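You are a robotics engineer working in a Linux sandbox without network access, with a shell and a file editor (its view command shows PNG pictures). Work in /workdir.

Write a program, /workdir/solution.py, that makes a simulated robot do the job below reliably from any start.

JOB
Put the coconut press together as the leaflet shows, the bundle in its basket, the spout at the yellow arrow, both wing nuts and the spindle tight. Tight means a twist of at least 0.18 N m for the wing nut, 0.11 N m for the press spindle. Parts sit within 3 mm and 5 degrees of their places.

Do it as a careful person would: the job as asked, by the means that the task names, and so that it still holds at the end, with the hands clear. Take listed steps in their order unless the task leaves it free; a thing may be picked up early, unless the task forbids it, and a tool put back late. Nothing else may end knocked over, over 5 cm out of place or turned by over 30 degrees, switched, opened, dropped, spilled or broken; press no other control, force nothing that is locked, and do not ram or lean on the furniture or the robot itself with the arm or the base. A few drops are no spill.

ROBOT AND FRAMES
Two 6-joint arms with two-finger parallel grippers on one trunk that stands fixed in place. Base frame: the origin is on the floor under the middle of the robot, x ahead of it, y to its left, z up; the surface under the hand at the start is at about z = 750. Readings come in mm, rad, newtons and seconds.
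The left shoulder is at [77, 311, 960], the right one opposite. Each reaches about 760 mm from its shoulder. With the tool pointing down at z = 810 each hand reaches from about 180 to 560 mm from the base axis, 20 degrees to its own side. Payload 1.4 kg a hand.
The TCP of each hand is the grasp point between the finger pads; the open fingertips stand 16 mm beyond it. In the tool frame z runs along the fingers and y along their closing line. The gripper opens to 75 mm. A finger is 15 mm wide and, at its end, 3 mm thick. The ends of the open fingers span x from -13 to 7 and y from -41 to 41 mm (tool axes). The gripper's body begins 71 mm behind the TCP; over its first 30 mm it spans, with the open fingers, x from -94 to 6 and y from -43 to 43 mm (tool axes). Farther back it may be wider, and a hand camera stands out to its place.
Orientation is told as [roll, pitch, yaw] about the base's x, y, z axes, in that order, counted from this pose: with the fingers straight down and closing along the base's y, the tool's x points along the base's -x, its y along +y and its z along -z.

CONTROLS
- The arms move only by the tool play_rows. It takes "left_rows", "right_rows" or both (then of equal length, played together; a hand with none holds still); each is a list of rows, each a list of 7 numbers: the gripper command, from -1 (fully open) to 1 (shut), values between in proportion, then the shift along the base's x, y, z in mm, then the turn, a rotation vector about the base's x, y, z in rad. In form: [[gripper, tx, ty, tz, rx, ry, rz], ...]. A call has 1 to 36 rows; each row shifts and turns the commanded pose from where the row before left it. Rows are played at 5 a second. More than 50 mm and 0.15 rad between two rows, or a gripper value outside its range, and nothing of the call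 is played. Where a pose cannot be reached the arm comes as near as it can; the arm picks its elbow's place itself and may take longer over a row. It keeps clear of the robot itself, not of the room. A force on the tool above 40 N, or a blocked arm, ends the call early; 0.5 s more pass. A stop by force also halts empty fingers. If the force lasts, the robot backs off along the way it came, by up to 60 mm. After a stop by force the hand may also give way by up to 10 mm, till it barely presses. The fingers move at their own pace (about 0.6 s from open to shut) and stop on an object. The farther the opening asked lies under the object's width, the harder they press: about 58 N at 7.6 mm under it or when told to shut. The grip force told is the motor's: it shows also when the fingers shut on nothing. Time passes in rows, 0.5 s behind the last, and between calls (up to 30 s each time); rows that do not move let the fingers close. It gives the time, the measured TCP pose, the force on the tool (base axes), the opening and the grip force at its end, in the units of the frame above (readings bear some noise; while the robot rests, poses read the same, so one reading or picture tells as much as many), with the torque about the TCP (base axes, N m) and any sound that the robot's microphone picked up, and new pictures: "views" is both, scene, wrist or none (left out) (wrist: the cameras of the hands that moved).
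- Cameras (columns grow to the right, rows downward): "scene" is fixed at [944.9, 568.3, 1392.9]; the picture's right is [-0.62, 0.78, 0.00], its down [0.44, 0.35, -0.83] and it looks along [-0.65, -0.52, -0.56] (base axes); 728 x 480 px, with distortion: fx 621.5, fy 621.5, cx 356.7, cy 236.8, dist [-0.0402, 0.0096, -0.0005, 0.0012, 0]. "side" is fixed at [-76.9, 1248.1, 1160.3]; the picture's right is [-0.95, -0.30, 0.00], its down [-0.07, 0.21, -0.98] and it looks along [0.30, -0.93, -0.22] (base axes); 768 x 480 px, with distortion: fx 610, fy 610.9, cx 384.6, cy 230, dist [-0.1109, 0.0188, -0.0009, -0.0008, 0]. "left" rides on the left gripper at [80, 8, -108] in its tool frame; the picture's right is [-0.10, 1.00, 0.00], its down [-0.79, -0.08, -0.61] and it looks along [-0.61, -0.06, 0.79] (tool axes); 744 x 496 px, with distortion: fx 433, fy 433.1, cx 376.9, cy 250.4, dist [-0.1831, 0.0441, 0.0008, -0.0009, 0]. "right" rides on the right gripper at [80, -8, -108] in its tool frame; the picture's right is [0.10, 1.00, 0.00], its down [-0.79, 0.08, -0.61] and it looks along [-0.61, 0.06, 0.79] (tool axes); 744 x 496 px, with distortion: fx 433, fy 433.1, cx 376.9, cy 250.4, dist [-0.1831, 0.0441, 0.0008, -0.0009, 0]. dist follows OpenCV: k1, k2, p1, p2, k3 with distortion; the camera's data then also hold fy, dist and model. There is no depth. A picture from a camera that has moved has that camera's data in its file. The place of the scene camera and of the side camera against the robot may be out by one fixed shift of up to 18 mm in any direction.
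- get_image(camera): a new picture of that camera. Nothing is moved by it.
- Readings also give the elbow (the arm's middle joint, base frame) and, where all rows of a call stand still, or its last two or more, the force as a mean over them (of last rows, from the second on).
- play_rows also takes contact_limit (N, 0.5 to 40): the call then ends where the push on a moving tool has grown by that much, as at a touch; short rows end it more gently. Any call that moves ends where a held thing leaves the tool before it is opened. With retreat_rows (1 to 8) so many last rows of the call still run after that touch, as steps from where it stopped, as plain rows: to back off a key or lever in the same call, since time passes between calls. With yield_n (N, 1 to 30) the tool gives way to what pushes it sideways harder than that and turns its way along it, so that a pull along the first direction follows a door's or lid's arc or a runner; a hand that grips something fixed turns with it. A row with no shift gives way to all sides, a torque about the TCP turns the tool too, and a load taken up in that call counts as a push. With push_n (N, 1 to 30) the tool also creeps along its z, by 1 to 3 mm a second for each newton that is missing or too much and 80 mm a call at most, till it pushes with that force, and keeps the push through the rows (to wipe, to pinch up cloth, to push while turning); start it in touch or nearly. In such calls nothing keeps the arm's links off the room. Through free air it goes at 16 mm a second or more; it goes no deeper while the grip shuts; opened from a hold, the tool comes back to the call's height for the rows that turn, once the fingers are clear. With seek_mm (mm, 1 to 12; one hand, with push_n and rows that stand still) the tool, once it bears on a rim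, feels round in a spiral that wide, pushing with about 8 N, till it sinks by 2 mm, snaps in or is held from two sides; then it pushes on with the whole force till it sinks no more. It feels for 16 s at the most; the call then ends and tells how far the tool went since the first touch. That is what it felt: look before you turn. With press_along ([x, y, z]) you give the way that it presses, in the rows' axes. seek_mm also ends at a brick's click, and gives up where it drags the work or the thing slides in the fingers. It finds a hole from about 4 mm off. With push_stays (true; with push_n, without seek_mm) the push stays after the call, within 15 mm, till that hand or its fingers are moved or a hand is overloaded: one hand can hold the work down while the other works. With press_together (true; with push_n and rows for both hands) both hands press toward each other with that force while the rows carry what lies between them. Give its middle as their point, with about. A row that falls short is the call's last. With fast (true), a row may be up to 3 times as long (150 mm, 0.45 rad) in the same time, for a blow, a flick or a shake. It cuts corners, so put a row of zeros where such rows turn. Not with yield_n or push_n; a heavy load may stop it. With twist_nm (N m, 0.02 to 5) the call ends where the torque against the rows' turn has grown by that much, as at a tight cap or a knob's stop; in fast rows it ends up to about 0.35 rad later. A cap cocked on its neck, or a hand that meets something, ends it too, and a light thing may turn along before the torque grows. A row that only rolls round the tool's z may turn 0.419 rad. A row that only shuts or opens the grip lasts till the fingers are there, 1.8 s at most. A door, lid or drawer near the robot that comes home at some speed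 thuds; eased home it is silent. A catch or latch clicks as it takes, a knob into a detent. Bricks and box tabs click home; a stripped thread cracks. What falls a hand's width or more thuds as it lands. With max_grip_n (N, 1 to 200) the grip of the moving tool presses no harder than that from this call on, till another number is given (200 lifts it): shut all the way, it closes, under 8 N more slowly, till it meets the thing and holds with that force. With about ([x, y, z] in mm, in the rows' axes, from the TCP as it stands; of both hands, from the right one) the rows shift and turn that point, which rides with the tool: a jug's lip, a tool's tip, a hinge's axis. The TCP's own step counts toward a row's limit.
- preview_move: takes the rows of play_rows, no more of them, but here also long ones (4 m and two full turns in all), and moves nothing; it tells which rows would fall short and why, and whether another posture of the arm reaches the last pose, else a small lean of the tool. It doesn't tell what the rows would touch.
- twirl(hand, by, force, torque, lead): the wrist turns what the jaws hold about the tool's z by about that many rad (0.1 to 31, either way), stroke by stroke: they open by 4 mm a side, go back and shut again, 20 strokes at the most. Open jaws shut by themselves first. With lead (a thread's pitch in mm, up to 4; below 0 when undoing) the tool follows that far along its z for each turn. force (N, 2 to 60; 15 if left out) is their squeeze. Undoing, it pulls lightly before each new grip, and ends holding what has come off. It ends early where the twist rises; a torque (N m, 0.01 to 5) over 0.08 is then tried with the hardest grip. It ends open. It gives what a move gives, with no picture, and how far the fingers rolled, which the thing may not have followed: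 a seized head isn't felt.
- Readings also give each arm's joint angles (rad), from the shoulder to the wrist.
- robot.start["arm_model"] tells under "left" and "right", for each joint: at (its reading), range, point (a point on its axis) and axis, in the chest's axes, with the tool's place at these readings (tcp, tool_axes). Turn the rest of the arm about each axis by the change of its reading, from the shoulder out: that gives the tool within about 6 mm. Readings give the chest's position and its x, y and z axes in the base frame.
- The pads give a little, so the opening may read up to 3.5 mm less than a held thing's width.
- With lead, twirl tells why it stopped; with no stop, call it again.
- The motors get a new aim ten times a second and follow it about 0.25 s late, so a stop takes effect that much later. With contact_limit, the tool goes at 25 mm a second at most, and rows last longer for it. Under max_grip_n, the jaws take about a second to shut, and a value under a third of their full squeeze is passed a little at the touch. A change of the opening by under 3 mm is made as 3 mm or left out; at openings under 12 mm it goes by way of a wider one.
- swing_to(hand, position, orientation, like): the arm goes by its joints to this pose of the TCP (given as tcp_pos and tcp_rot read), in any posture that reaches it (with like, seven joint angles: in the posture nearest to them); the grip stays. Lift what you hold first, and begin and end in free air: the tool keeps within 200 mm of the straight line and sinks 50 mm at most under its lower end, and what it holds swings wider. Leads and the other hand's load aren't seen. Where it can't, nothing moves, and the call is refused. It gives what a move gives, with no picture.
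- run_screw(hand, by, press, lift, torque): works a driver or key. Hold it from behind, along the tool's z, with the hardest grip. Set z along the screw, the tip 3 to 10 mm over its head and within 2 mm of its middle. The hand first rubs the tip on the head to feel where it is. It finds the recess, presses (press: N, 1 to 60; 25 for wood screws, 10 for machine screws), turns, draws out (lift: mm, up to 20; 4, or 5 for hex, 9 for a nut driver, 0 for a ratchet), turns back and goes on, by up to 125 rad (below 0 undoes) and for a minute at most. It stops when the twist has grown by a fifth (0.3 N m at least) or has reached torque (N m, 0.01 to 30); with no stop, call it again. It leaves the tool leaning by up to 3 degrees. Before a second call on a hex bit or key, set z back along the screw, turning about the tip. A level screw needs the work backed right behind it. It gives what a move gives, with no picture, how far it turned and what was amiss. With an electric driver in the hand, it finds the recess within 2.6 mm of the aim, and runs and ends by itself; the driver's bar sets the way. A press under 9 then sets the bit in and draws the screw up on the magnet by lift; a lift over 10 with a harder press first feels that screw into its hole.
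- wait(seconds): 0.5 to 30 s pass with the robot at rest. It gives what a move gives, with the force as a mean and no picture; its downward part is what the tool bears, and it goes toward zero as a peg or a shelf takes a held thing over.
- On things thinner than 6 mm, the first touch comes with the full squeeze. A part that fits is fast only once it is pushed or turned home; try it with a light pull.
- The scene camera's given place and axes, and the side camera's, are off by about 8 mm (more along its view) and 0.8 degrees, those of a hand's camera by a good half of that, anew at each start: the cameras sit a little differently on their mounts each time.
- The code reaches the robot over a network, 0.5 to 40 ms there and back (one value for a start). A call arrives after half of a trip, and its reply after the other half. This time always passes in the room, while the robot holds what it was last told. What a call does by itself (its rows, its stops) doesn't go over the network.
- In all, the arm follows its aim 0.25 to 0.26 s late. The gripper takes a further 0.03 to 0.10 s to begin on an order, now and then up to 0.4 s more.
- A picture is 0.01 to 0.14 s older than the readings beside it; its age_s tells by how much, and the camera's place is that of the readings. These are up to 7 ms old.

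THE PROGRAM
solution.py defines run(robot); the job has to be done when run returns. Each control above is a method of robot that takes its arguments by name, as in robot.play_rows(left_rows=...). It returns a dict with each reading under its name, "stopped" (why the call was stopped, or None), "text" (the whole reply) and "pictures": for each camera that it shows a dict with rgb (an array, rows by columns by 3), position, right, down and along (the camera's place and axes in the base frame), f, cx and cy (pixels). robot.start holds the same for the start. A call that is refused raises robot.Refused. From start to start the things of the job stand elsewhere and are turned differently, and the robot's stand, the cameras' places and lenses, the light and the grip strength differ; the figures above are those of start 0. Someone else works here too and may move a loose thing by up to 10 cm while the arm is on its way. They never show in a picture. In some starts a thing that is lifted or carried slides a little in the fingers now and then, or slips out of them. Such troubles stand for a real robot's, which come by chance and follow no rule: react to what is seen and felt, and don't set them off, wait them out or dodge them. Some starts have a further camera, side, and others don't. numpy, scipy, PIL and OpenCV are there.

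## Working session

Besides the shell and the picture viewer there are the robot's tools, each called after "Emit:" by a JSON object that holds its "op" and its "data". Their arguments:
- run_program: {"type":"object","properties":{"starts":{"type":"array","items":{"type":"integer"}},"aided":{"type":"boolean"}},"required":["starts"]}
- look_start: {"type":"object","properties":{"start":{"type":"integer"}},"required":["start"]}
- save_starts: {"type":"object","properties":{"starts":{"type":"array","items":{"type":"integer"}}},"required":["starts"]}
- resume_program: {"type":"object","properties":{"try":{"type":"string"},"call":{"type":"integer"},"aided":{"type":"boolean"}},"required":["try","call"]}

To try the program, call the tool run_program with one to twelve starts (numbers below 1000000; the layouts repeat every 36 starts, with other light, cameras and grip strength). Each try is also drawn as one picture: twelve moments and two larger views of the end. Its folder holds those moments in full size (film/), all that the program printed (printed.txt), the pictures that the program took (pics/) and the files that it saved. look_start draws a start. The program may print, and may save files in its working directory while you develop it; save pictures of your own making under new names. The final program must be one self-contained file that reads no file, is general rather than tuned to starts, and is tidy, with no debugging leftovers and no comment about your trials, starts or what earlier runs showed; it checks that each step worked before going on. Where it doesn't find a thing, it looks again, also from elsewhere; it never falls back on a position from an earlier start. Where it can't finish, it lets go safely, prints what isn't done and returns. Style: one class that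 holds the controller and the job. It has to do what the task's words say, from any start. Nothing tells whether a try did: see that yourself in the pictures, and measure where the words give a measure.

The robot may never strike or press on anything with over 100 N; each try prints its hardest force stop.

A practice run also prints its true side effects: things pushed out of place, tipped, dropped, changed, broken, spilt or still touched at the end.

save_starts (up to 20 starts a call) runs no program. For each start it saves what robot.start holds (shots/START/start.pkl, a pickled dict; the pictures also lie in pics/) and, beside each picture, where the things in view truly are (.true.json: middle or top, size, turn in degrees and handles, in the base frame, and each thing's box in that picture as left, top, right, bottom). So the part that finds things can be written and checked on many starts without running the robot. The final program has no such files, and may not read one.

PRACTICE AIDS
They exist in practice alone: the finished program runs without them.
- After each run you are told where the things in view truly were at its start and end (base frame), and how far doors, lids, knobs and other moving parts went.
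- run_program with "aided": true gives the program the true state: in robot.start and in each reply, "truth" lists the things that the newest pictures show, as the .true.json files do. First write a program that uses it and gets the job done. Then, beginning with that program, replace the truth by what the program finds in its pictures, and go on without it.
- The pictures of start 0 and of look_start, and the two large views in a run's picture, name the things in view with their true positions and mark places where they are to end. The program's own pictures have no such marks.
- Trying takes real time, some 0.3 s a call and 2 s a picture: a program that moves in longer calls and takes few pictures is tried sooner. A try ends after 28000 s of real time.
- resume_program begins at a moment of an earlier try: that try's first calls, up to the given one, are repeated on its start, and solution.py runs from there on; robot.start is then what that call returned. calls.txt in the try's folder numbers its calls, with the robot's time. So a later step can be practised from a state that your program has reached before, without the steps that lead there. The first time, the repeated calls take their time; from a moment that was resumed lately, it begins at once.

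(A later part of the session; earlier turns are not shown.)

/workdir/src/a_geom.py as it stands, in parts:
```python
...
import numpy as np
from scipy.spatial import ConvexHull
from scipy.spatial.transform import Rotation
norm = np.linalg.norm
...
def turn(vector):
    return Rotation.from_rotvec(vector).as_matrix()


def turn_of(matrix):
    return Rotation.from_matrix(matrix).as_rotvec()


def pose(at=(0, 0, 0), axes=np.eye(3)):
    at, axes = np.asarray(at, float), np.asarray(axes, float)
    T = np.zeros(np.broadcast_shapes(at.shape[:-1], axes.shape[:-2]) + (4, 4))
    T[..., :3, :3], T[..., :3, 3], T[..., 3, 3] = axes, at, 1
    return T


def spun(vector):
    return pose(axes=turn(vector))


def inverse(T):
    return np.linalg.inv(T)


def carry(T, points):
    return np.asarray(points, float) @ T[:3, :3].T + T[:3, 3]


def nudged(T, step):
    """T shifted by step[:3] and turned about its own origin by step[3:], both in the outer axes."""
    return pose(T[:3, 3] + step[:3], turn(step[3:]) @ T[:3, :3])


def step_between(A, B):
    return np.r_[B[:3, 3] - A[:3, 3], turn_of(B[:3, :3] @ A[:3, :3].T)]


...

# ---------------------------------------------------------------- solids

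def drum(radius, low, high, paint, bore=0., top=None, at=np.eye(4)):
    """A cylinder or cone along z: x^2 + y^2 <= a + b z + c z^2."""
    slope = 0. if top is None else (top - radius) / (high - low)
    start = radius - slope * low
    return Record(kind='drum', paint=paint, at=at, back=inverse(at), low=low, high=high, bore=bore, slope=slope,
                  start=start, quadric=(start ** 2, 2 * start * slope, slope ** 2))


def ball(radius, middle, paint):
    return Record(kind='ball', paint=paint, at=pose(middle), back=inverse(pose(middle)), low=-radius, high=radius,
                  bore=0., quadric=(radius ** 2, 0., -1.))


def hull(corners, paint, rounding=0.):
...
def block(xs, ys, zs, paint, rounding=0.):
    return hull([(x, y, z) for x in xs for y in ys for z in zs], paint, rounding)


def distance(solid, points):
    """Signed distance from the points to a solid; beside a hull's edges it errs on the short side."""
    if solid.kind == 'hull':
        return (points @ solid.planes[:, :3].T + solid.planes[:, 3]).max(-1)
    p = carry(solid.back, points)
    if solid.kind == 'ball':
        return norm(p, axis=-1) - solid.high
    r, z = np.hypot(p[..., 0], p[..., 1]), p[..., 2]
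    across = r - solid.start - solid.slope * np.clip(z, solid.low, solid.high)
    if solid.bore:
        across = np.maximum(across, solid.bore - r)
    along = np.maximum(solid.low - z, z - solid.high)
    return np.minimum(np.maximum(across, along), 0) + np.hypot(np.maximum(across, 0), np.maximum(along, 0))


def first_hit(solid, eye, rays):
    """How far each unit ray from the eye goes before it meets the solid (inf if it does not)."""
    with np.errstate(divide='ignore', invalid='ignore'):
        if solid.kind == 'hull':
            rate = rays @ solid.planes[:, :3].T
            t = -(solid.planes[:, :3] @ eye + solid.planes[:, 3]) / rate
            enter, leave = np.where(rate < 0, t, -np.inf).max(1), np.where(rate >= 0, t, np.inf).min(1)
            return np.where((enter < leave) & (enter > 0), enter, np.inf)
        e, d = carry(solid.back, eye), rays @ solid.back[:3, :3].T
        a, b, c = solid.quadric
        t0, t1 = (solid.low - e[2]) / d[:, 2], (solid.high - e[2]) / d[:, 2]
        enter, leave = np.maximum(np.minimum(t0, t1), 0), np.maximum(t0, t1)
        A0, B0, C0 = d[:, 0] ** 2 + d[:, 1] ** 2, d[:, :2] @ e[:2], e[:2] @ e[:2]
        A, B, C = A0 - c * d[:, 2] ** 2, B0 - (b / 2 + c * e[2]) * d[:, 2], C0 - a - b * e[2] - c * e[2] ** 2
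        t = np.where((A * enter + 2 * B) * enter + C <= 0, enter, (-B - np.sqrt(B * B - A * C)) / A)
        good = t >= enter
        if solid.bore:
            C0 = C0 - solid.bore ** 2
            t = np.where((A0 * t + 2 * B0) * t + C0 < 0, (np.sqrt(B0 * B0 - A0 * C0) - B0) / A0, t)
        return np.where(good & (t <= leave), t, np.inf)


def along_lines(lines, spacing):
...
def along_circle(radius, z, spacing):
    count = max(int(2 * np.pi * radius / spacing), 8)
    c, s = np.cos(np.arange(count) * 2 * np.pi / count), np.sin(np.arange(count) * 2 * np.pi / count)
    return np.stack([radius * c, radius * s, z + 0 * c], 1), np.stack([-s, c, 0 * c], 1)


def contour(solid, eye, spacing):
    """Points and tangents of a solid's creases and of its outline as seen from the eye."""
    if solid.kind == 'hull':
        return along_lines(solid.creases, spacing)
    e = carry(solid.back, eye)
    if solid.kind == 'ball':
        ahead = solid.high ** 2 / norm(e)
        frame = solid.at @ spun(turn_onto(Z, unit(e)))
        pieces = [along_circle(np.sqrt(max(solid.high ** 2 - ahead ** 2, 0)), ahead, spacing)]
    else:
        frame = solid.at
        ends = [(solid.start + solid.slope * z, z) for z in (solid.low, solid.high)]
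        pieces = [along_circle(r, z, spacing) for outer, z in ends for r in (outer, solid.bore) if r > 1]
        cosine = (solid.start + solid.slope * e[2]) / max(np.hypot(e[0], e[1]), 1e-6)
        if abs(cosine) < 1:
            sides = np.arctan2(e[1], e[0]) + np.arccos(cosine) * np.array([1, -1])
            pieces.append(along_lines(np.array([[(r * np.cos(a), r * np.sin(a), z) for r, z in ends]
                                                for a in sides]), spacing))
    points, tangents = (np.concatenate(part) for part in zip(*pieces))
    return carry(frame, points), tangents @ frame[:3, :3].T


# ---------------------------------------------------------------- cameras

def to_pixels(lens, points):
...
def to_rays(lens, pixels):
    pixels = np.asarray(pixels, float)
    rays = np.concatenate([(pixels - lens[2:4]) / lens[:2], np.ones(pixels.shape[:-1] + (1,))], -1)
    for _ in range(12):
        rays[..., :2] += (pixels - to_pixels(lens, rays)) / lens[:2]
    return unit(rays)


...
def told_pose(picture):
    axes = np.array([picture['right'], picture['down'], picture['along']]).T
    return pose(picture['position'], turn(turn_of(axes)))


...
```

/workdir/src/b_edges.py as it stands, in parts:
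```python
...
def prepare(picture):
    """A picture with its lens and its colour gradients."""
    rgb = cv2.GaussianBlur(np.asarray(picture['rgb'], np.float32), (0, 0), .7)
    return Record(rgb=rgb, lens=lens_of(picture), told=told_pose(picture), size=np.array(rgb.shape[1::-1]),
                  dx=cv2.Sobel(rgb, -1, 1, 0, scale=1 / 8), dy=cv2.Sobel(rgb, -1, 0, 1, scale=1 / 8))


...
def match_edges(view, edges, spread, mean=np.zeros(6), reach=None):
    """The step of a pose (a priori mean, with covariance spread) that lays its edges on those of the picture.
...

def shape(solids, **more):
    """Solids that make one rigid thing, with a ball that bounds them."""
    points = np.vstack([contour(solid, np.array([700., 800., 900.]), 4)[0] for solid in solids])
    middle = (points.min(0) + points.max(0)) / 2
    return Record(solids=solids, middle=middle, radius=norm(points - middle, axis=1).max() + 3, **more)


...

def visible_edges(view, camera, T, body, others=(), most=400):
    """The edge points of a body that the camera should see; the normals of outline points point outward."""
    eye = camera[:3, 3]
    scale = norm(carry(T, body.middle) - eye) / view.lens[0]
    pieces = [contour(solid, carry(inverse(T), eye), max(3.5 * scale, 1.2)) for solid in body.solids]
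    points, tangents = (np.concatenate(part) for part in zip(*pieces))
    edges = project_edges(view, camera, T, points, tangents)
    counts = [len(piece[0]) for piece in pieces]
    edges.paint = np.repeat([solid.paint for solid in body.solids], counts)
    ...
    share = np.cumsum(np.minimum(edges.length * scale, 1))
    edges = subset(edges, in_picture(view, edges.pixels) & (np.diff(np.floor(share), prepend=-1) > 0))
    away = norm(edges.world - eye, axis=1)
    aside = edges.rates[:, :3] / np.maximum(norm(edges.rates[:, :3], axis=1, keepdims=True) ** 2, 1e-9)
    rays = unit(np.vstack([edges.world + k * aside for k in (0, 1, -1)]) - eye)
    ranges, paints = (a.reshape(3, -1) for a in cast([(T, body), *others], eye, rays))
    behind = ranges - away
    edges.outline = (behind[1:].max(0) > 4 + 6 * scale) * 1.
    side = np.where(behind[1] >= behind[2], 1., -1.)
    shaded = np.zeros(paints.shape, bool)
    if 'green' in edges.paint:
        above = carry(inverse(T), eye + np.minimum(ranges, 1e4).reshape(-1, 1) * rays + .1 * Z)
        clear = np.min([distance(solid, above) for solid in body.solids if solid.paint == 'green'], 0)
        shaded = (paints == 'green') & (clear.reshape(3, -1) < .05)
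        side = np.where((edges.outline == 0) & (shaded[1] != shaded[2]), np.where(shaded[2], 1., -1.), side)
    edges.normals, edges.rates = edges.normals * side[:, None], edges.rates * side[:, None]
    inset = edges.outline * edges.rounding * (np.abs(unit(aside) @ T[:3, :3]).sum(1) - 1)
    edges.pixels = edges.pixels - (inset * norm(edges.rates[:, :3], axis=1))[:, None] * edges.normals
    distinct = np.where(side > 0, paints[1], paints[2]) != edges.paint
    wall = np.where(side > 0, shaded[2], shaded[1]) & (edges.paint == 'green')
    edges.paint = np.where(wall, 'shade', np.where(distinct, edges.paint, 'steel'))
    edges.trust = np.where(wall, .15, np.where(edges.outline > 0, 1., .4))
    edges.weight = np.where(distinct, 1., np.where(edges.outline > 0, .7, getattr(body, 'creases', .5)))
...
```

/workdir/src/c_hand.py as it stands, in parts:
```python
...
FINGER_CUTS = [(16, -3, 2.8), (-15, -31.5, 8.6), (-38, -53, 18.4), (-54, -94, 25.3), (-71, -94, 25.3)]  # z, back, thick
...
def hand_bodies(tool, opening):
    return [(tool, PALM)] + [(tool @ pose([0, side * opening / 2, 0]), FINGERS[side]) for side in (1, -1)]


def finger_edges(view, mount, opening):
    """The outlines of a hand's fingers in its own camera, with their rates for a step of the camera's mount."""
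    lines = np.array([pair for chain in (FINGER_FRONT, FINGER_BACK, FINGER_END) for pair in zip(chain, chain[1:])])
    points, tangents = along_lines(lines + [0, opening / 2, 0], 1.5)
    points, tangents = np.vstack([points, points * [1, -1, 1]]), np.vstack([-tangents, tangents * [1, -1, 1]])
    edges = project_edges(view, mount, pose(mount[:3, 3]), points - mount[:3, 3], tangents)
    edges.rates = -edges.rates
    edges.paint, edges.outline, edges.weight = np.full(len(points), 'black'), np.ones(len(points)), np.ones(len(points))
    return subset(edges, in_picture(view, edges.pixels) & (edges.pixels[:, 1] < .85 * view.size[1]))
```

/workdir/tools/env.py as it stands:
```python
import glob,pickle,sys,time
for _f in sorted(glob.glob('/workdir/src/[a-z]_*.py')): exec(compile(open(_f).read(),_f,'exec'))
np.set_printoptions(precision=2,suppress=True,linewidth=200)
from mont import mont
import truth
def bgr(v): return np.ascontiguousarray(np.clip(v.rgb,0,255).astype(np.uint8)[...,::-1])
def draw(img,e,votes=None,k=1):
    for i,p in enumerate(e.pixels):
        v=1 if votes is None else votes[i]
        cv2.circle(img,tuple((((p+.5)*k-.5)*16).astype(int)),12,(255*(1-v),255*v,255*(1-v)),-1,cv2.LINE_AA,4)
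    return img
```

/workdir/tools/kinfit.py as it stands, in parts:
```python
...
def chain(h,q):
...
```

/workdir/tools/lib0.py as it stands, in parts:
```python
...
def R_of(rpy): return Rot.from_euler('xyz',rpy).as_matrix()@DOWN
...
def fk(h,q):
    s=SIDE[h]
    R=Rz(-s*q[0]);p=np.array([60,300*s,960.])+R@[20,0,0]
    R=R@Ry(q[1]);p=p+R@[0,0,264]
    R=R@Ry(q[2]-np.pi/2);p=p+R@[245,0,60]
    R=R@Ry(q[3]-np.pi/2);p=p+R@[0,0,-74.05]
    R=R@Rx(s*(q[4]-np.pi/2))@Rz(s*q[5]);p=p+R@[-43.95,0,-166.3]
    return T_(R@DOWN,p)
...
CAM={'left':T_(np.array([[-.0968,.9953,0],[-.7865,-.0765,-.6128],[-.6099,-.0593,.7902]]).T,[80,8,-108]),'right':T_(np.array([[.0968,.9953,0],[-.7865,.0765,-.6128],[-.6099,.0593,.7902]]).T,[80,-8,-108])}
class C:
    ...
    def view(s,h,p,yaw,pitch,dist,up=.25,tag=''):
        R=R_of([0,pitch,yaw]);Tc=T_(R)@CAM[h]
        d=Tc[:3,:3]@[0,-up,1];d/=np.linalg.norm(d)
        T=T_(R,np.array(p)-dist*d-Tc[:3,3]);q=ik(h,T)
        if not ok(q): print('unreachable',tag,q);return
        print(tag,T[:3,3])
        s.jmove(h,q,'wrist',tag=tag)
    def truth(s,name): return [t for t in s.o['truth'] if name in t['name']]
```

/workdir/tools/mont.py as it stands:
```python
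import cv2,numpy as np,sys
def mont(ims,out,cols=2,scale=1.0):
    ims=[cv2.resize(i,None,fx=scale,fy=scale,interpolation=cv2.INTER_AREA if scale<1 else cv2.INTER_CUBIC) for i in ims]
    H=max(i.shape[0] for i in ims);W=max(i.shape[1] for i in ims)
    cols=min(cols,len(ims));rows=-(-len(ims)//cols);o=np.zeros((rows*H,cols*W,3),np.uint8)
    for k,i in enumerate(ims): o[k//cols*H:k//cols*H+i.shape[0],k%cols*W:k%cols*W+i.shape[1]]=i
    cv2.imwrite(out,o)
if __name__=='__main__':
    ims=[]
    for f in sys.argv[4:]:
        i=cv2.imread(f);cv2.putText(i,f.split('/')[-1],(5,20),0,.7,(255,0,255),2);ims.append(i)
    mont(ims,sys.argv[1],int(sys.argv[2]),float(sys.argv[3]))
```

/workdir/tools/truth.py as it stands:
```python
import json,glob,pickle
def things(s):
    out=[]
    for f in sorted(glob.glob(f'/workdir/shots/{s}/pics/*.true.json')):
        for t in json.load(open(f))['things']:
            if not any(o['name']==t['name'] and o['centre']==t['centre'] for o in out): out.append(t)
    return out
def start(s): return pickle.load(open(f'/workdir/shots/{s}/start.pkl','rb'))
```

View /workdir/tmp/a.png

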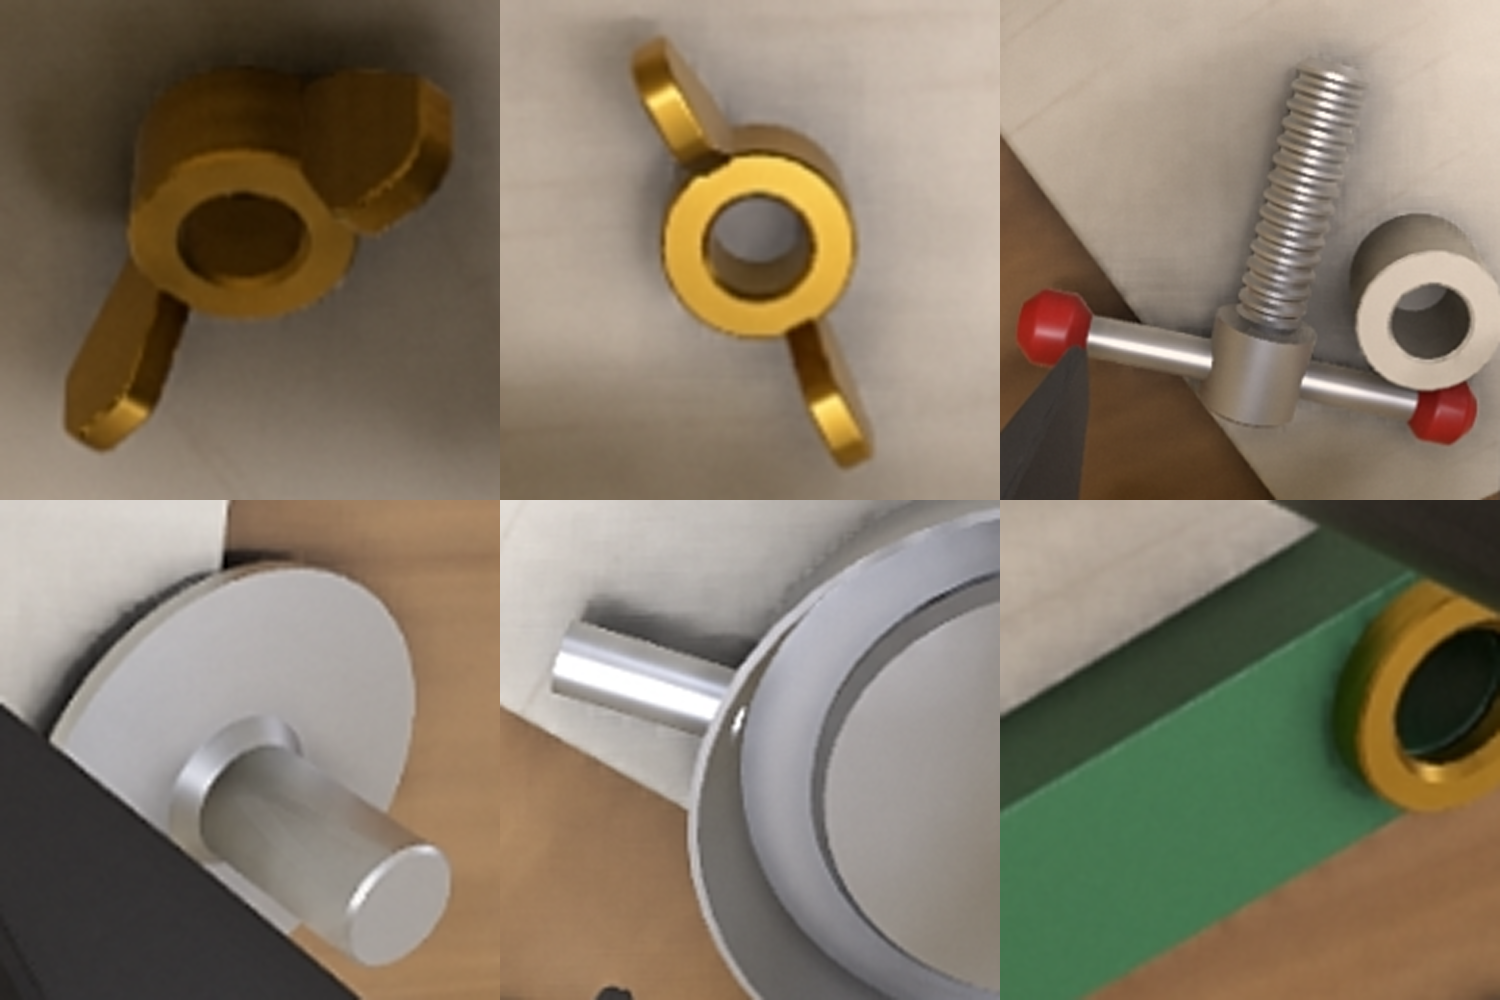

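```bash
cd /workdir; python3 - <<'EOF'
import re
p='src/a_geom.py';s=open(p).read()
s=s.replace('''    return np.asarray(points, float) @ T[:3, :3].T + T[:3, 3]
''','''    """Points taken along by a pose, or by each of many poses."""
    return np.asarray(points, float) @ np.swapaxes(T[..., :3, :3], -1, -2) + (T[..., None, :3, 3] if T.ndim > 2
                                                                              else T[:3, 3])
''')
s=s.replace('''    return pose(T[:3, 3] + step[:3], turn(step[3:]) @ T[:3, :3])
''','''    return pose(T[:3, 3] + step[..., :3], turn(step[..., 3:]) @ T[:3, :3])
''')
s=s.replace('''# ---------------------------------------------------------------- solids
''','''def lever(arm):
    """Turns the step of a pose into the step of a point that rides on it at the end of this arm."""
    return np.block([[np.eye(3), np.cross(arm, np.eye(3))], [np.zeros((3, 3)), np.eye(3)]])


def raised(T, height):
    return pose(np.multiply.outer(height, Z)) @ T


def about_z(angles):
    return spun(np.multiply.outer(angles, Z))


def circle(count):
    return np.arange(count) * 2 * np.pi / count


def between(knots, where):
    """Rows on the straight lines from knot to knot; where counts in knots."""
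    return np.stack([np.interp(where, np.arange(len(knots)), column) for column in np.transpose(knots)], -1)


# ---------------------------------------------------------------- solids
''')
s=s.replace('''    """A cylinder or cone along z: x^2 + y^2 <= a + b z + c z^2."""
    slope = 0. if top is None else (top - radius) / (high - low)
    start = radius - slope * low
    return Record(kind='drum', paint=paint, at=at, back=inverse(at), low=low, high=high, bore=bore, slope=slope,
                  start=start, quadric=(start ** 2, 2 * start * slope, slope ** 2))
''','''    """A cylinder or cone along z, x^2 + y^2 <= a + b z + c z^2; with a bore it has a wall of even thickness."""
    slope = 0. if top is None else (top - radius) / (high - low)
    start, wall = radius - slope * low, radius - bore if bore else 0.
    return Record(kind='drum', paint=paint, at=at, back=inverse(at), low=low, high=high, wall=wall, slope=slope,
                  start=start, quadrics=[(r * r, 2 * r * slope, slope ** 2) for r in (start, start - wall)])
''')
s=s.replace("bore=0., quadric=(radius ** 2, 0., -1.))","wall=0., quadrics=[(radius ** 2, 0., -1.)])")
s=s.replace('''    if solid.bore:
        across = np.maximum(across, solid.bore - r)''','''    if solid.wall:
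        across = np.maximum(across, -across - solid.wall)''')
a=s.index("        a, b, c = solid.quadric");b=s.index("        return np.where(good & (t <= leave)")
s=s[:a]+'''        t0, t1 = (solid.low - e[2]) / d[:, 2], (solid.high - e[2]) / d[:, 2]
        enter, leave = np.maximum(np.minimum(t0, t1), 0), np.maximum(t0, t1)
        terms = [(d[:, 0] ** 2 + d[:, 1] ** 2 - c * d[:, 2] ** 2, d[:, :2] @ e[:2] - (b / 2 + c * e[2]) * d[:, 2],
                  e[:2] @ e[:2] - a - b * e[2] - c * e[2] ** 2) for a, b, c in solid.quadrics]
        A, B, C = terms[0]
        t = np.where((A * enter + 2 * B) * enter + C <= 0, enter, (-B - np.sqrt(B * B - A * C)) / A)
        good = t >= enter
        if solid.wall:
            A, B, C = terms[1]
            t = np.where((A * t + 2 * B) * t + C < 0, (np.sqrt(B * B - A * C) - B) / A, t)
            good &= t >= enter
'''+s[b:]
s=s.replace("for outer, z in ends for r in (outer, solid.bore) if r > 1]","for outer, z in ends for r in {outer, outer - solid.wall} if r > 1]")
s=s.replace('''    count = max(int(2 * np.pi * radius / spacing), 8)
    c, s = np.cos(np.arange(count) * 2 * np.pi / count), np.sin(np.arange(count) * 2 * np.pi / count)
''','''    angles = circle(max(int(2 * np.pi * radius / spacing), 8))
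    c, s = np.cos(angles), np.sin(angles)
''')
s=s.replace('''# ---------------------------------------------------------------- cameras
''','''def thinned(points, spacing):
    return points[np.unique(np.round(points / spacing), axis=0, return_index=True)[1]]


def shape(solids, **more):
    """Solids that make one rigid thing, with points on its skin and a box and a ball that bound it."""
    eyes = carry(about_z(circle(6)), [[900., 100., 300.]])[:, 0]
    points = np.vstack([contour(solid, eye, 4)[0] for solid in solids for eye in eyes])
    middle = (points.min(0) + points.max(0)) / 2
    return Record(solids=solids, middle=middle, half=np.ptp(points, axis=0) / 2, skin=thinned(points, 9),
                  radius=norm(points - middle, axis=1).max() + 3, **more)


def cast(bodies, eye, rays):
    """Range and paint of what each ray meets first among the bodies, which are pairs of a pose and a shape."""
    ranges, paints = np.full(len(rays), np.inf), np.full(len(rays), '', 'U8')
    for T, body in bodies:
        toward = carry(T, body.middle) - eye
        rows = np.flatnonzero(toward @ toward - (rays @ toward) ** 2 < body.radius ** 2)
        if len(rows):
            local_eye, local_rays = carry(inverse(T), eye), rays[rows] @ T[:3, :3]
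            for solid in body.solids:
                t = first_hit(solid, local_eye, local_rays)
                nearer = t < ranges[rows]
                ranges[rows[nearer]], paints[rows[nearer]] = t[nearer], solid.paint
    return ranges, paints


def clearance(bodies, points, radii=0., most=30.):
    """For each set of balls (the last axis but one of points), the room between them and the bodies."""
    room = np.broadcast_to(most + radii, points.shape[:-1]).flatten()
    flat = points.reshape(-1, 3)
    low, high = flat.min(0, initial=np.inf), flat.max(0, initial=-np.inf)
    for T, body in bodies:
        middle = carry(T, body.middle)
        if norm(middle - np.clip(middle, low, high)) < body.radius + most + np.max(radii):
            local = carry(inverse(T), flat)
            x, y, z = (np.abs(local - body.middle) - body.half).T
            rows = np.flatnonzero((x < room) & (y < room) & (z < room))
            if len(rows):
                room[rows] = np.min([room[rows]] + [distance(solid, local[rows]) for solid in body.solids], 0)
    return (room.reshape(points.shape[:-1]) - radii).min(-1)


# ---------------------------------------------------------------- cameras
''')
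open(p,'w').write(s)
p='src/b_edges.py';s=open(p).read()
a=s.index("def shape(solids");b=s.index("def visible_edges")
s=s[:a]+s[b:]
s=s.replace('''    side = np.where(behind[1] >= behind[2], 1., -1.)
''','''    side = np.where(behind[1] >= behind[2], 1., -1.)
    own = paints == edges.paint
    side = np.where((edges.outline == 0) & (own[1] != own[2]), np.where(own[2], 1., -1.), side)
''')
s=s.replace("side = np.where((edges.outline == 0) & (shaded[1] != shaded[2])","side = np.where((edges.outline == 0) & own[1] & own[2] & (shaded[1] != shaded[2])")
s+='''

def fit_shape(view, camera, T, body, spread, others=()):
    """The pose near T at which a body's edges lie on those of the picture; None if too little of it is in view."""
    found, reach, fit = T, None, None
    for _ in range(4):
        edges = visible_edges(view, camera, found, body, others)
        if len(edges.weight) < 25:
            return None
        fit = match_edges(view, edges, spread, step_between(found, T), reach)
        fit.vector = fit.vector + fit.information @ step_between(T, found)
        fit.T, fit.edges = nudged(found, fit.step), edges
        moved = np.abs(edges.rates @ fit.step).max()
        if moved < 1.5:
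            break
        found, reach = fit.T, None if moved > 8 else 4
    return fit
'''
open(p,'w').write(s)
p='src/c_hand.py';s=open(p).read()
s=s.replace("""    edges.paint, edges.outline, edges.weight = np.full(len(points), 'black'), np.ones(len(points)), np.ones(len(points))
""","""    edges.paint = np.full(len(points), 'black')
    edges.outline = edges.weight = edges.trust = np.ones(len(points))
""")
s=s.rstrip()+'''


def hand_balls(opening):
    """Middles (tool frame) and radii of balls that cover the hand with its camera and wrist, with a margin."""
    cuts = between(FINGER_CUTS, [0, .2, .45, .7, 1, 1.4, 1.8, 2.3, 2.7])
    balls = [(x, side * (opening / 2 + y), z, (16 - z) / 16) for z, back, thick in cuts for side in (1, -1)
             for x in np.linspace(7, back, 2 + int(-back / 13)) for y in (0, thick)]
    balls += [(x, y, -73, 21) for x in (-4, -30, -56, -82) for y in np.linspace(-1, 1, 5) * max(32, opening / 2 + 12)]
    balls += [(-44, 0, z, 37) for z in (-105, -135, -166, -195)] + [(x, 0, -118, 16) for x in (5, 25, 45, 65)]
    balls = np.array(balls + [(89, 0, -120, 32)], float)
    return balls[:, :3], balls[:, 3]


# ---------------------------------------------------------------- the arm

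DOWN = np.diag([-1., 1., -1.])
UPPER_ARM, FOREARM, WRIST_LINK, WRIST_TO_TCP = 264., np.array([245., 0, 60]), 74.05, np.array([-43.95, 0, -166.3])
STRAIGHT = np.arctan2(FOREARM[2], FOREARM[0])
LOWEST = np.array([-1.7, -1.2, STRAIGHT + .25, -1.5, .35, -2.03])
HIGHEST = np.array([1.7, 2., 3., 1.5, 2.8, 2.03])
FRICTION = np.array([3., 9., 8., 5., 6.5, 5.5]) / 1000  # rad by which each joint trails its aim
STIFFNESS = np.array([80., 80., 80., 40., 12., 10.])  # N m per rad
LINK = shape([drum(40, 0, 264, 'black')])


def shoulder(side):
    return np.array([60., 300 * side, 960])


def link_poses(side, q):
    """The frames behind the six joints and that of the tool, for one posture or many."""
    q = np.asarray(q) - np.array([0, 0, 1, 1, 1, 0]) * np.pi / 2
    places = [shoulder(side), 20 * X, UPPER_ARM * Z, FOREARM, -WRIST_LINK * Z, 0 * Z]
    frames = [np.eye(4)]
    for joint, (place, axis) in enumerate(zip(places, [-side * Z, Y, Y, Y, side * X, side * Z])):
        frames.append(frames[-1] @ pose(place, turn(q[..., joint, None] * axis)))
    return frames[1:] + [frames[-1] @ pose(WRIST_TO_TCP, DOWN)]


def tool_pose(side, q):
    return link_poses(side, q)[-1]


def posture(side, T):
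    """The joint angles for tool poses; beyond reach, the elbow is given as overstretched."""
    axes = T[..., :3, :3] @ DOWN
    wrist = T[..., :3, 3] - axes @ WRIST_TO_TCP - shoulder(side)
    bearing = np.arctan2(wrist[..., 1], wrist[..., 0])
    c, s = np.cos(bearing)[..., None], np.sin(bearing)[..., None]
    ahead, across = c * axes[..., 0, :] + s * axes[..., 1, :], c * axes[..., 1, :] - s * axes[..., 0, :]
    pitch = np.arctan2(ahead[..., 2], axes[..., 2, 2])
    x = np.hypot(wrist[..., 0], wrist[..., 1]) - 20 + WRIST_LINK * np.sin(pitch)
    z = wrist[..., 2] + WRIST_LINK * np.cos(pitch)
    fore = norm(FOREARM)
    elbow = np.arccos(np.clip((x * x + z * z - UPPER_ARM ** 2 - fore ** 2) / (2 * UPPER_ARM * fore), -1, 1))
    lean = np.arctan2(x, z) - np.arctan2(fore * np.sin(elbow), UPPER_ARM + fore * np.cos(elbow))
    return np.stack([-side * bearing, lean, elbow + STRAIGHT, pitch - lean - elbow - STRAIGHT + np.pi,
                     np.pi / 2 - side * np.arcsin(np.clip(across[..., 2], -1, 1)),
                     side * np.arctan2(across[..., 0], across[..., 1])], -1)


def leeway(q):
    """How far (rad) a posture is from the nearest joint limit."""
    return np.minimum(q - LOWEST, HIGHEST - q).min(-1)


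def arm_statics(side, q):
    """The step of the tool per turn of each joint, and the torque (N m) of the arm's weight on each joint."""
    frames = link_poses(side, q)
    axes = np.array([T[:3, :3] @ axis for T, axis in zip(frames, [-side * Z, Y, Y, Y, side * X, side * Z])])
    joints = np.array([T[:3, 3] for T in frames[:6]])
    masses = [(1, 1.47, 132 * Z), (2, .98, FOREARM / 2), (3, .47, (50, 0, -44)), (4, .4, 0 * Z), (5, .55, (-3, 0, -85))]
    torque = sum((np.arange(6) <= link) * np.cross(axes, carry(frames[link], at) - joints)[:, 2] * -9.81e-3 * mass
                 for link, mass, at in masses)
    return np.hstack([np.cross(axes, frames[6][:3, 3] - joints), axes]).T, torque
'''
open(p,'w').write(s)
EOF
cat > src/d_parts.py <<'EOF'


# ---------------------------------------------------------------- the parts (origin: middle of the underside)

TABLE, BOARD = 750., 8.
ROD_X, ROD_TOP, BASE_TOP, TUBE_LENGTH, BEAM_HEIGHT, BUSH_TOP = 85.2, 161., 14., 114., 20., 24.
ALONG_X, ALONG_Y = spun(Y * np.pi / 2), spun(-X * np.pi / 2)


def base_solids():
    solids = [block((-105, 105), (-75, 75), (3.5, BASE_TOP), 'green', 1.5),
              hull([(x, y, z) for x, y in ((0, -73.5), (12.4, -62), (-12.4, -62)) for z in (13, 14.2)], 'brass')]
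    for rod in pose([[ROD_X, 0, 0], [-ROD_X, 0, 0]]):
        solids += [drum(5, 12, ROD_TOP - 1, 'steel', at=rod), drum(5, ROD_TOP - 1, ROD_TOP, 'steel', top=4, at=rod)]
    for pin in about_z(circle(4)) @ pose([46.1, 46.1, 0]):
        solids += [drum(3.3, 14, 20.2, 'steel', at=pin), drum(3.3, 20.2, 22.7, 'steel', top=.5, at=pin)]
    return solids
EOF
cat > tools/models.py <<'EOF'
from env import *
def pan(g): return [drum(g.r0,0,g.f,'steel'),drum(g.r0,g.f,24,'steel',bore=g.r0-g.w,top=g.r1),drum(g.p0,g.f,g.ph,'steel',top=g.p1),drum(g.sr,-g.sl,-61,'steel',bore=g.sr-1,at=pose([0,0,g.sz])@ALONG_Y)]
def basket(g): return [drum(g.r,0,75,'steel',bore=g.b)]
def plate(g): return [drum(g.r,0,g.t,'steel'),drum(g.c,g.t,g.ch,'steel',top=g.b),drum(g.b,g.ch,g.h,'steel')]
def bundle(g): return [drum(g.r0,0,g.z0,'pale',top=g.r),drum(g.r,g.z0,g.z1,'pale'),drum(g.r,g.z1,g.z2,'pale',top=g.r2),drum(g.k,g.z2,g.kz,'red',bore=g.kb)]
def tube(g): return [drum(g.r,0,g.h,'black',bore=g.b)]
def beam(g): return [block((-105,105),(-g.w,g.w),(0,g.t),'green',1.),drum(g.r,g.t,g.h,'brass',bore=g.b)]+[drum(g.hr,-.1,g.t+.1,'black',at=pose([s*g.hx,0,0])) for s in (1,-1)]
def nut(g): return [drum(g.r,0,g.h,'brass',bore=g.b)]+[hull([(s*x,y,z) for x,z in ((9,g.z0),(g.x1,g.z1),(g.x2,g.z2),(g.x3,g.z3),(g.x4,g.z4),(9,g.z5)) for y in (-g.t,g.t)],'brass') for s in (1,-1)]
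def spindle(g): return [drum(g.r,0,g.z0,'steel'),drum(g.hr,g.z0,g.z1,'steel'),drum(g.br,-g.bx+5,g.bx-5,'steel',at=pose([0,0,g.bz])@ALONG_X)]+[ball(g.k,[s*g.bx,0,g.bz],'red') for s in (1,-1)]
def board(g): return [block((-135,135),(-155,155),(0,8),'pale',1.)]
def socket(g): return [drum(g.r,0,g.h,'pale',bore=g.b)]
def base(g): return base_solids()
G=dict(pan=dict(r0=61,r1=64,f=2,w=1.7,p0=47,p1=44,ph=5,sr=6,sl=89,sz=8),basket=dict(r=50,b=47),plate=dict(r=45,t=6,c=16,ch=11,b=11,h=51),
 bundle=dict(r0=20,z0=8,r=27.5,z1=40,z2=48,r2=18,k=8.5,kz=51,kb=5.5),tube=dict(r=9.7,h=114,b=6),beam=dict(w=16,t=20,r=14,h=24,b=9,hr=6,hx=85),
 nut=dict(r=10,h=14,b=5.7,z0=3,x1=20,z1=7,x2=25,z2=18,x3=22,z3=24,x4=16,z4=23,z5=14,t=2.2),spindle=dict(r=8,z0=58,hr=12,z1=82,br=4.5,bx=48,bz=71,k=8),board={},socket=dict(r=16,h=30,b=9.5),base={})
import os
if os.path.exists('/workdir/tools/G.pkl'):
    for k,v in pickle.load(open('/workdir/tools/G.pkl','rb')).items(): G[k].update({a:b for a,b in v.items() if a in G[k]})
def make(k,g=None): return shape(globals()[k](Record(**(g or G[k]))),creases=0 if k in('bundle',) else .5)
EOF
cd tools; python3 - <<'EOF'
from models import *
import lib0
for k in G: 
    t=time.time();s=make(k);print(k,len(s.skin),s.half,'%.3f'%(time.time()-t))
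q=np.array([.2,.3,1.5,.7,1.2,.4]);print(np.abs(tool_pose(-1,q)-lib0.fk('right',q)).max(),posture(-1,tool_pose(-1,np.array([q,q])))-q,len(hand_balls(75)[1]))
import kinfit;print(kinfit.chain('right',q)[3],arm_statics(-1,q)[1])
T=pose([1,2,3],turn([.1,.2,.3]));st=np.array([1,2,3,.001,.002,.003]);L=pose([100,50,20]);print(step_between(T@L,nudged(T,st)@L),lever((T@L)[:3,3]-T[:3,3])@st)
mount=pickle.load(open('mount.pkl','rb'));np.set_printoptions(precision=2)
D=[]
for s in range(36):
  o=truth.start(s)
  for h in lib0.SIDE:
    v=prepare(o['pictures'][h]);M0=inverse(pose(o[h+'_tcp_pos'],lib0.R_of(o[h+'_tcp_rot'])))@v.told;M=M0
    for it in range(3):
        e=finger_edges(v,M,o[h+'_grip_width']);r=match_edges(v,e,np.diag(np.r_[[4.5]*3,[.005]*3]**2),step_between(M,M0),None if it<2 else 4);M=nudged(M,r.step)
    R=nudged(pose(lib0.CAM[h][:3,3],turn(turn_of(lib0.CAM[h][:3,:3]))),mount[s,h]+[.8,0,.6,0,0,0])
    D.append(np.r_[r.match,step_between(R,M)*[1,1,1,1e3,1e3,1e3]])
D=np.array(D);print(D.mean(0),D.std(0),D.min(0),D.max(0))
EOF
```

```text
pan 234 [64.  76.5 12. ] 0.006
basket 180 [50.    49.959 37.5  ] 0.003
plate 126 [45.    44.955 25.5  ] 0.003
bundle 121 [27.463 27.482 25.5  ] 0.004
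tube 88 [ 9.594  9.652 57.   ] 0.001
beam 170 [105.    16.    12.05] 0.004
nut 32 [25.    9.95 12.  ] 0.003
spindle 112 [55.292 11.943 41.   ] 0.004
board 256 [135. 155.   4.] 0.003
socket 52 [15.937 15.968 15.   ] 0.001
base 323 [105.    75.    78.75] 0.009
2.842170943040401e-14 [[ 0.  0.  0.  0.  0. -0.]
 [ 0.  0.  0.  0.  0. -0.]] 185
[ 0.   8.1  5.7  1.   0.1 -0. ] [ 0.   8.1  5.7  1.   0.1 -0. ]
[0.8 2.2 2.9 0.  0.  0. ] [0.8 2.2 2.9 0.  0.  0. ]
[ 0.86 -0.17  0.05 -0.23  0.14  1.28  0.18] [0.05 0.5  0.33 0.67 1.04 0.86 1.45] [ 0.67 -4.35 -0.52 -0.48 -2.08  0.1  -2.98] [ 0.94 -0.02  1.8   5.37  1.97  7.74  3.64]
```

```bash
cd /workdir/tools; cat > t.py <<'EOF'
from models import *
import lib0
mount=pickle.load(open('mount.pkl','rb'));np.set_printoptions(precision=2);ims=[]
for s in range(36):
  o=truth.start(s)
  for h in lib0.SIDE:
    v=prepare(o['pictures'][h]);M0=inverse(pose(o[h+'_tcp_pos'],lib0.R_of(o[h+'_tcp_rot'])))@v.told;M=M0
    for it in range(3):
        e=finger_edges(v,M,o[h+'_grip_width']);r=match_edges(v,e,np.diag(np.r_[[4.5]*3,[.005]*3]**2),step_between(M,M0),None if it<2 else 4);M=nudged(M,r.step)
    R=nudged(pose(lib0.CAM[h][:3,3],turn(turn_of(lib0.CAM[h][:3,:3]))),mount[s,h]+[.8,0,.6,0,0,0])
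    if norm(step_between(R,M))>1 or r.match<.76: print(s,h,r.match,step_between(R,M),step_between(M0,M));ims.append(draw(bgr(v),e,r.votes))
mont(ims[:4],'../tmp/a.png',2,.8)
EOF
python3 t.py
```

```text
4 left 0.7457510276787287 [-0.1  -0.32 -0.27 -0.    0.   -0.  ] [-3.27  0.72  6.65  0.    0.   -0.01]
16 left 0.6726902382827079 [-0.14 -0.28 -0.29 -0.    0.   -0.  ] [-1.58 -2.05 -4.83 -0.    0.    0.  ]
17 right 0.7274222678987254 [-0.02  0.13 -0.17  0.    0.    0.  ] [-0.74  3.43  1.76 -0.   -0.01 -0.  ]
20 right 0.7443128885879001 [-0.14  0.24 -0.35  0.    0.    0.  ] [-0.26 -3.95 -3.12 -0.01 -0.    0.  ]
34 left 0.9010167068874771 [-4.35  1.8   5.37  0.    0.01  0.  ] [-10.64   7.17  11.74  -0.     0.01   0.  ]
```

View /workdir/tmp/a.png

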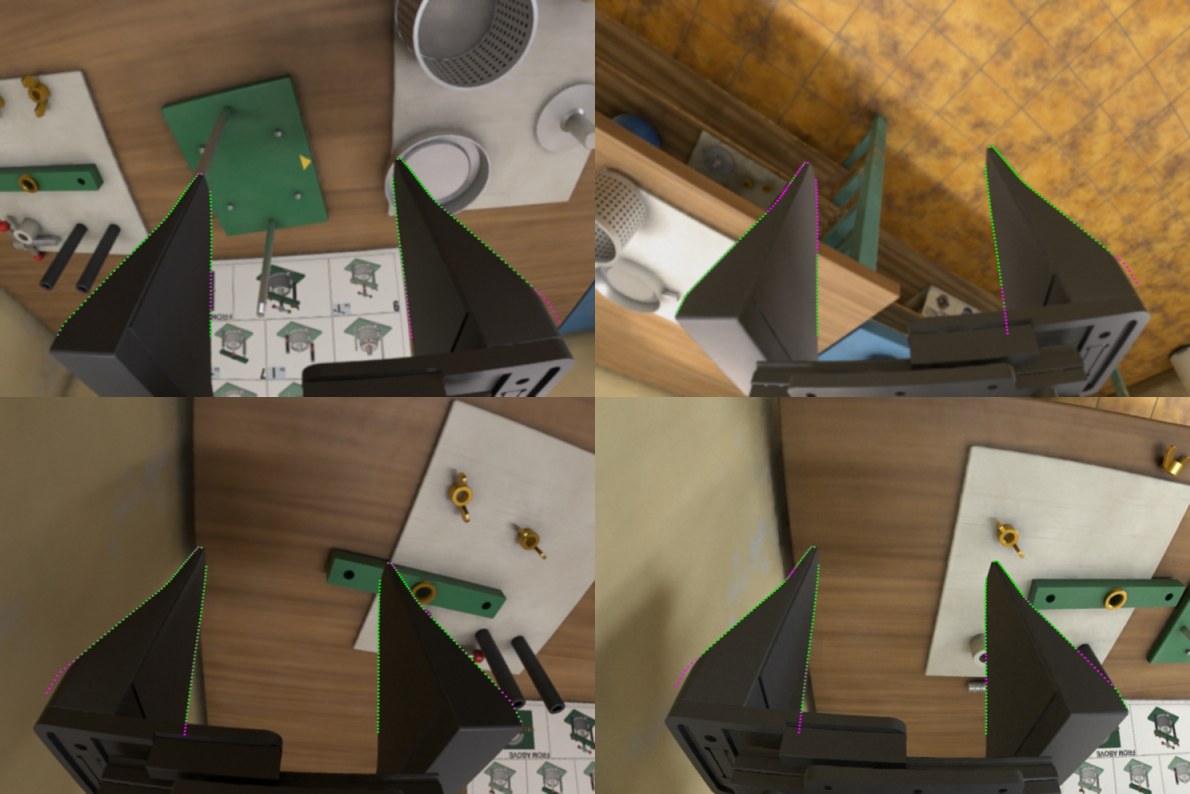

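```bash
cd /workdir/tools; cat > t.py <<'EOF'
from env import *
def hit(s,cam,px,axis,val):
    v=prepare(truth.start(s)['pictures'][cam]);d=v.told[:3,:3]@to_rays(v.lens,np.array(px,float));e=v.told[:3,3];return (e+d*(val-e[axis])/d[axis]).round()
for z in (880,893,905):
    print(z,[hit(0,'scene',p,2,z) for p in ((218,128),(632,277),(262,94),(445,144))],[hit(16,'scene',p,2,z) for p in ((397,144),(475,118),(695,393),(586,439),(558,238))])
print([hit(0,'scene',p,0,110) for p in ((218,128),(220,155),(632,277),(625,314))])
EOF
python3 t.py; cd ..; python3 - <<'EOF'
p='src/c_hand.py';s=open(p).read()
a=s.index("def arm_statics")
s=s[:a]+'''def arm_statics(side, q):
    """The step of the tool per turn of each joint (a row each), and the torque (N m) of the arm's weight on it."""
    frames = np.stack(link_poses(side, q), -3)
    joints, tcp = frames[..., :6, :3, 3], frames[..., 6:, :3, 3]
    axes = np.einsum('...jab,jb->...ja', frames[..., :6, :3, :3], joint_axes(side))
    torque = sum((np.arange(6) <= link) * np.cross(axes, frames[..., [link], :3, :] @ [*at, 1] - joints)[..., 2] * mass
                 for link, mass, at in LINK_MASSES)
    return np.concatenate([np.cross(axes, tcp - joints), axes], -1), torque * -9.81e-3
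'''
s=s.replace("[-side * Z, Y, Y, Y, side * X, side * Z])):","joint_axes(side))):")
s=s.replace('''def link_poses''','''def joint_axes(side):
    return np.array([-side * Z, Y, Y, Y, side * X, side * Z])


def link_poses''')
s=s.replace("LINK = shape([drum(40, 0, 264, 'black')])\n",'''LINK_MASSES = [(1, 1.47, (0, 0, 132)), (2, .98, (122, 0, 30)), (3, .47, (50, 0, -44)), (4, .4, (0, 0, 0)),
               (5, .55, (-3, 0, -85))]
LINK_SHAPES = {1: shape([drum(42, -60, 300, 'black')]), 2: shape([block((0, 280), (-36, 36), (20, 95), 'black')]),
               3: shape([block((0, 95), (-32, 32), (-106, 30), 'black')])}
LINK_BALLS = {2: [(x, 0, 60) for x in (0, 60, 120, 180, 245)], 3: [(62, 0, -74), (55, 0, -15)]}
CAMERA = shape([ball(22, (89, 0, -120), 'black'), block((-20, 80), (-10, 10), (-126, -110), 'black')])
TRUNK = shape([block((-100, 118), (-400, 400), (835, 900), 'black'), drum(50, 900, 1700, 'black')])
''')
open(p,'w').write(s)
EOF
cat > src/f_belief.py <<'EOF'


# ---------------------------------------------------------------- the job

def sigmas(shift, rotation):
    return np.r_[np.broadcast_to(shift, 3), np.broadcast_to(rotation, 3)]


# An arm's faults: offsets of its joints, their sag per N m, a fixed shift of the tool, and slack that comes and goes.
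USUAL_FAULTS = np.array([[0, 0, -20, 0, 0, 0], [0, .8, 4, 5, 4, 0], [0] * 6, [0] * 6]) / 1000
FAULT_SPREAD = np.array([[.006, .008, .025, .05, .04, .04], [0, .0006, .002, .003, .003, 0], sigmas(15, .002),
                         sigmas(.7, .003)])


class PressJob:
    """Puts the press together.

    One Kalman filter holds the poses of all things, the mounts of the hand cameras and the faults of the arms;
    every picture corrects it. A step that cannot be done raises RuntimeError."""

    def __init__(self, robot):
        self.robot, self.dice = robot, np.random.default_rng(1)
        self.spread, self.frames = np.zeros((0, 0)), []
        self.arms = self.left, self.right = self.add_arm('left', 1), self.add_arm('right', -1)
        self.things = {name: self.add_frame(name, np.eye(4), np.zeros(6), None, shape=body, credit=0., last=None)
                       for name, body in THINGS.items()}
        self.base = self.things['base']
        self.read(robot.start)
        for arm in self.arms:
            self.learn(self.rates(arm)[:3], np.eye(3) / 30, (arm.told - self.place(arm))[:3, 3] / 30)

    # ------------------------------------------------------------ what the robot believes

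    def add_unknowns(self, deviations):
        self.spread = block_diag(self.spread, np.diag(np.ravel(deviations) ** 2))
        return slice(len(self.spread) - np.size(deviations), len(self.spread))

    def add_frame(self, name, T, deviations, parent, **more):
        self.frames.append(Record(name=name, T=T, parent=parent, slot=self.add_unknowns(deviations), **more))
        return self.frames[-1]

    def add_arm(self, name, side):
        tool = told_tool(self.robot.start, name)
        arm = Record(name=name, side=side, q=posture(side, tool), aim=posture(side, tool), grip=75., load=None,
                     faults=USUAL_FAULTS.copy(), slot=self.add_unknowns(FAULT_SPREAD), mounted=False)
        mount = inverse(tool) @ told_pose(self.robot.start['pictures'][name])
        arm.camera = self.add_frame(name + ' camera', mount, sigmas(5.5, .006), arm)
        return arm

    def read(self, reply):
        """Takes in the readings of a reply; the farther an arm has moved, the less is known of its slack."""
        for arm in self.arms:
            arm.told, arm.opening = told_tool(reply, arm.name), reply[arm.name + '_grip_width']
            arm.q, before = posture(arm.side, arm.told), arm.q
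            arm.motions, arm.weight = arm_statics(arm.side, arm.q)
            kept, slack = np.exp(-norm(arm.q - before)), slice(arm.slot.stop - 6, arm.slot.stop)
            arm.faults[3] *= kept
            self.spread[slack] *= kept
            self.spread[:, slack] *= kept
            self.spread[slack, slack] += np.diag(FAULT_SPREAD[3] ** 2) * (1 - kept ** 2)
        return reply

    def place(self, frame):
        """The pose of a thing, a camera or an arm's tool in the robot's base frame."""
        if frame is None:
            return np.eye(4)
        if frame in self.arms:
            return self.tool_at(frame, frame.q, frame.weight)
        return self.place(frame.parent) @ frame.T

    def tool_at(self, arm, q, weight):
        offsets, sag, shift, slack = arm.faults
        T = tool_pose(arm.side, q + offsets + sag * weight)
        return pose(T[..., :3, 3] + (shift + slack)[:3], turn((shift + slack)[3:]) @ T[..., :3, :3])

    def posture_for(self, arm, T):
        """The joint readings at which the tool truly has these poses."""
        offsets, sag, shift, slack = arm.faults
        q = posture(arm.side, pose(T[..., :3, 3] - (shift + slack)[:3], turn(-(shift + slack)[3:]) @ T[..., :3, :3]))
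        q, near = q - offsets, leeway(q) > -.15
        q[near] -= sag * arm_statics(arm.side, q[near])[1]
        return q

    def rates(self, frame):
        """How a frame's pose changes with each unknown."""
        rates = np.zeros((6, len(self.spread)))
        if frame in self.arms:
            rates[:, frame.slot] = np.hstack([frame.motions.T, frame.motions.T * frame.weight, np.eye(6), np.eye(6)])
        elif frame is not None:
            axes = self.place(frame.parent)[:3, :3]
            rates = lever(axes @ frame.T[:3, 3]) @ self.rates(frame.parent)
            rates[:, frame.slot] = block_diag(axes, axes)
        return rates

    def rates_against(self, frame, other):
        return self.rates(frame) - lever((self.place(frame) - self.place(other))[:3, 3]) @ self.rates(other)

    def learn(self, rates, information, vector, noise=0.):
        """The filter's update by a measurement that is given in information form."""
        shared = self.spread @ rates.T
        gain = shared @ inverse(np.eye(len(rates)) + information @ (rates @ shared + noise))
        change = gain @ vector
        self.spread -= gain @ information @ shared.T
        self.spread = (self.spread + self.spread.T) / 2
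        for frame in self.frames:
            frame.T = nudged(frame.T, change[frame.slot])
        for arm in self.arms:
            arm.faults += change[arm.slot].reshape(4, 6)

    def doubt(self, thing, shift, rotation):
        """Allows for a move of about this size that was not seen."""
        self.spread[thing.slot, thing.slot] += np.diag(sigmas(shift, rotation) ** 2 * thing.shape.freedom)

    def attach(self, thing, parent):
        """From now on the thing rides on this frame: an arm, the base or, with None, the table."""
        back = inverse(self.place(parent))
        change = np.eye(len(self.spread))
        change[thing.slot] = block_diag(back[:3, :3], back[:3, :3]) @ self.rates_against(thing, parent)
        self.spread = change @ self.spread @ change.T
        thing.T, thing.parent = back @ self.place(thing), parent
        for arm in self.arms:
            arm.load = thing if arm is parent else None if arm.load is thing else arm.load

    def assume(self, thing, T, deviations):
        """Forgets what was known of a thing and starts anew from this pose."""
        self.attach(thing, None)
        self.spread[thing.slot], self.spread[:, thing.slot] = 0, 0
        self.spread[thing.slot, thing.slot] = np.diag(deviations ** 2)
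        thing.T, thing.credit = T, .2

    def known(self, but=()):
        return [thing for thing in self.things.values() if thing.credit > 0 and thing not in but]

    def bodies(self, but=()):
        return [(np.eye(4), TRUNK)] + [(self.place(thing), thing.shape) for thing in self.known(but)]

    def arm_bodies(self, arm):
        links, tool = link_poses(arm.side, arm.q), self.place(arm)
        return [(links[i], body) for i, body in LINK_SHAPES.items()] + hand_bodies(tool, arm.opening) + [(tool, CAMERA)]

    def other(self, arm):
        return self.left if arm is self.right else self.right
EOF
cat >> src/c_hand.py <<'EOF'


def told_tool(reply, hand):
    return pose(reply[hand + '_tcp_pos'], Rotation.from_euler('xyz', reply[hand + '_tcp_rot']).as_matrix() @ DOWN)
EOF
sed -i 's/^from scipy.spatial import ConvexHull/from scipy.linalg import block_diag\nfrom scipy.spatial import ConvexHull/' src/a_geom.py
```

```text
880 [array([ 218., -369.,  880.]), array([193., 446., 880.]), array([  32., -434.,  880.]), array([ -2.,  27., 880.])] [array([ 207., -395.,  880.]), array([ -24., -404.,  880.]), array([-41., 427., 880.]), array([203., 419., 880.]), array([ -4.,  14., 880.])]
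893 [array([ 236., -345.,  893.]), array([212., 449., 893.]), array([  55., -408.,  893.]), array([ 22.,  41., 893.])] [array([ 213., -383.,  893.]), array([ -15., -392.,  893.]), array([-32., 429., 893.]), array([209., 422., 893.]), array([  4.,  21., 893.])]
905 [array([ 253., -323.,  905.]), array([230., 452., 905.]), array([  77., -385.,  905.]), array([ 44.,  53., 905.])] [array([ 219., -372.,  905.]), array([  -7., -382.,  905.]), array([-24., 431., 905.]), array([215., 423., 905.]), array([ 12.,  27., 905.])]
[array([ 110., -507.,  804.]), array([ 110., -513.,  733.]), array([110., 432., 823.]), array([110., 438., 754.])]
```

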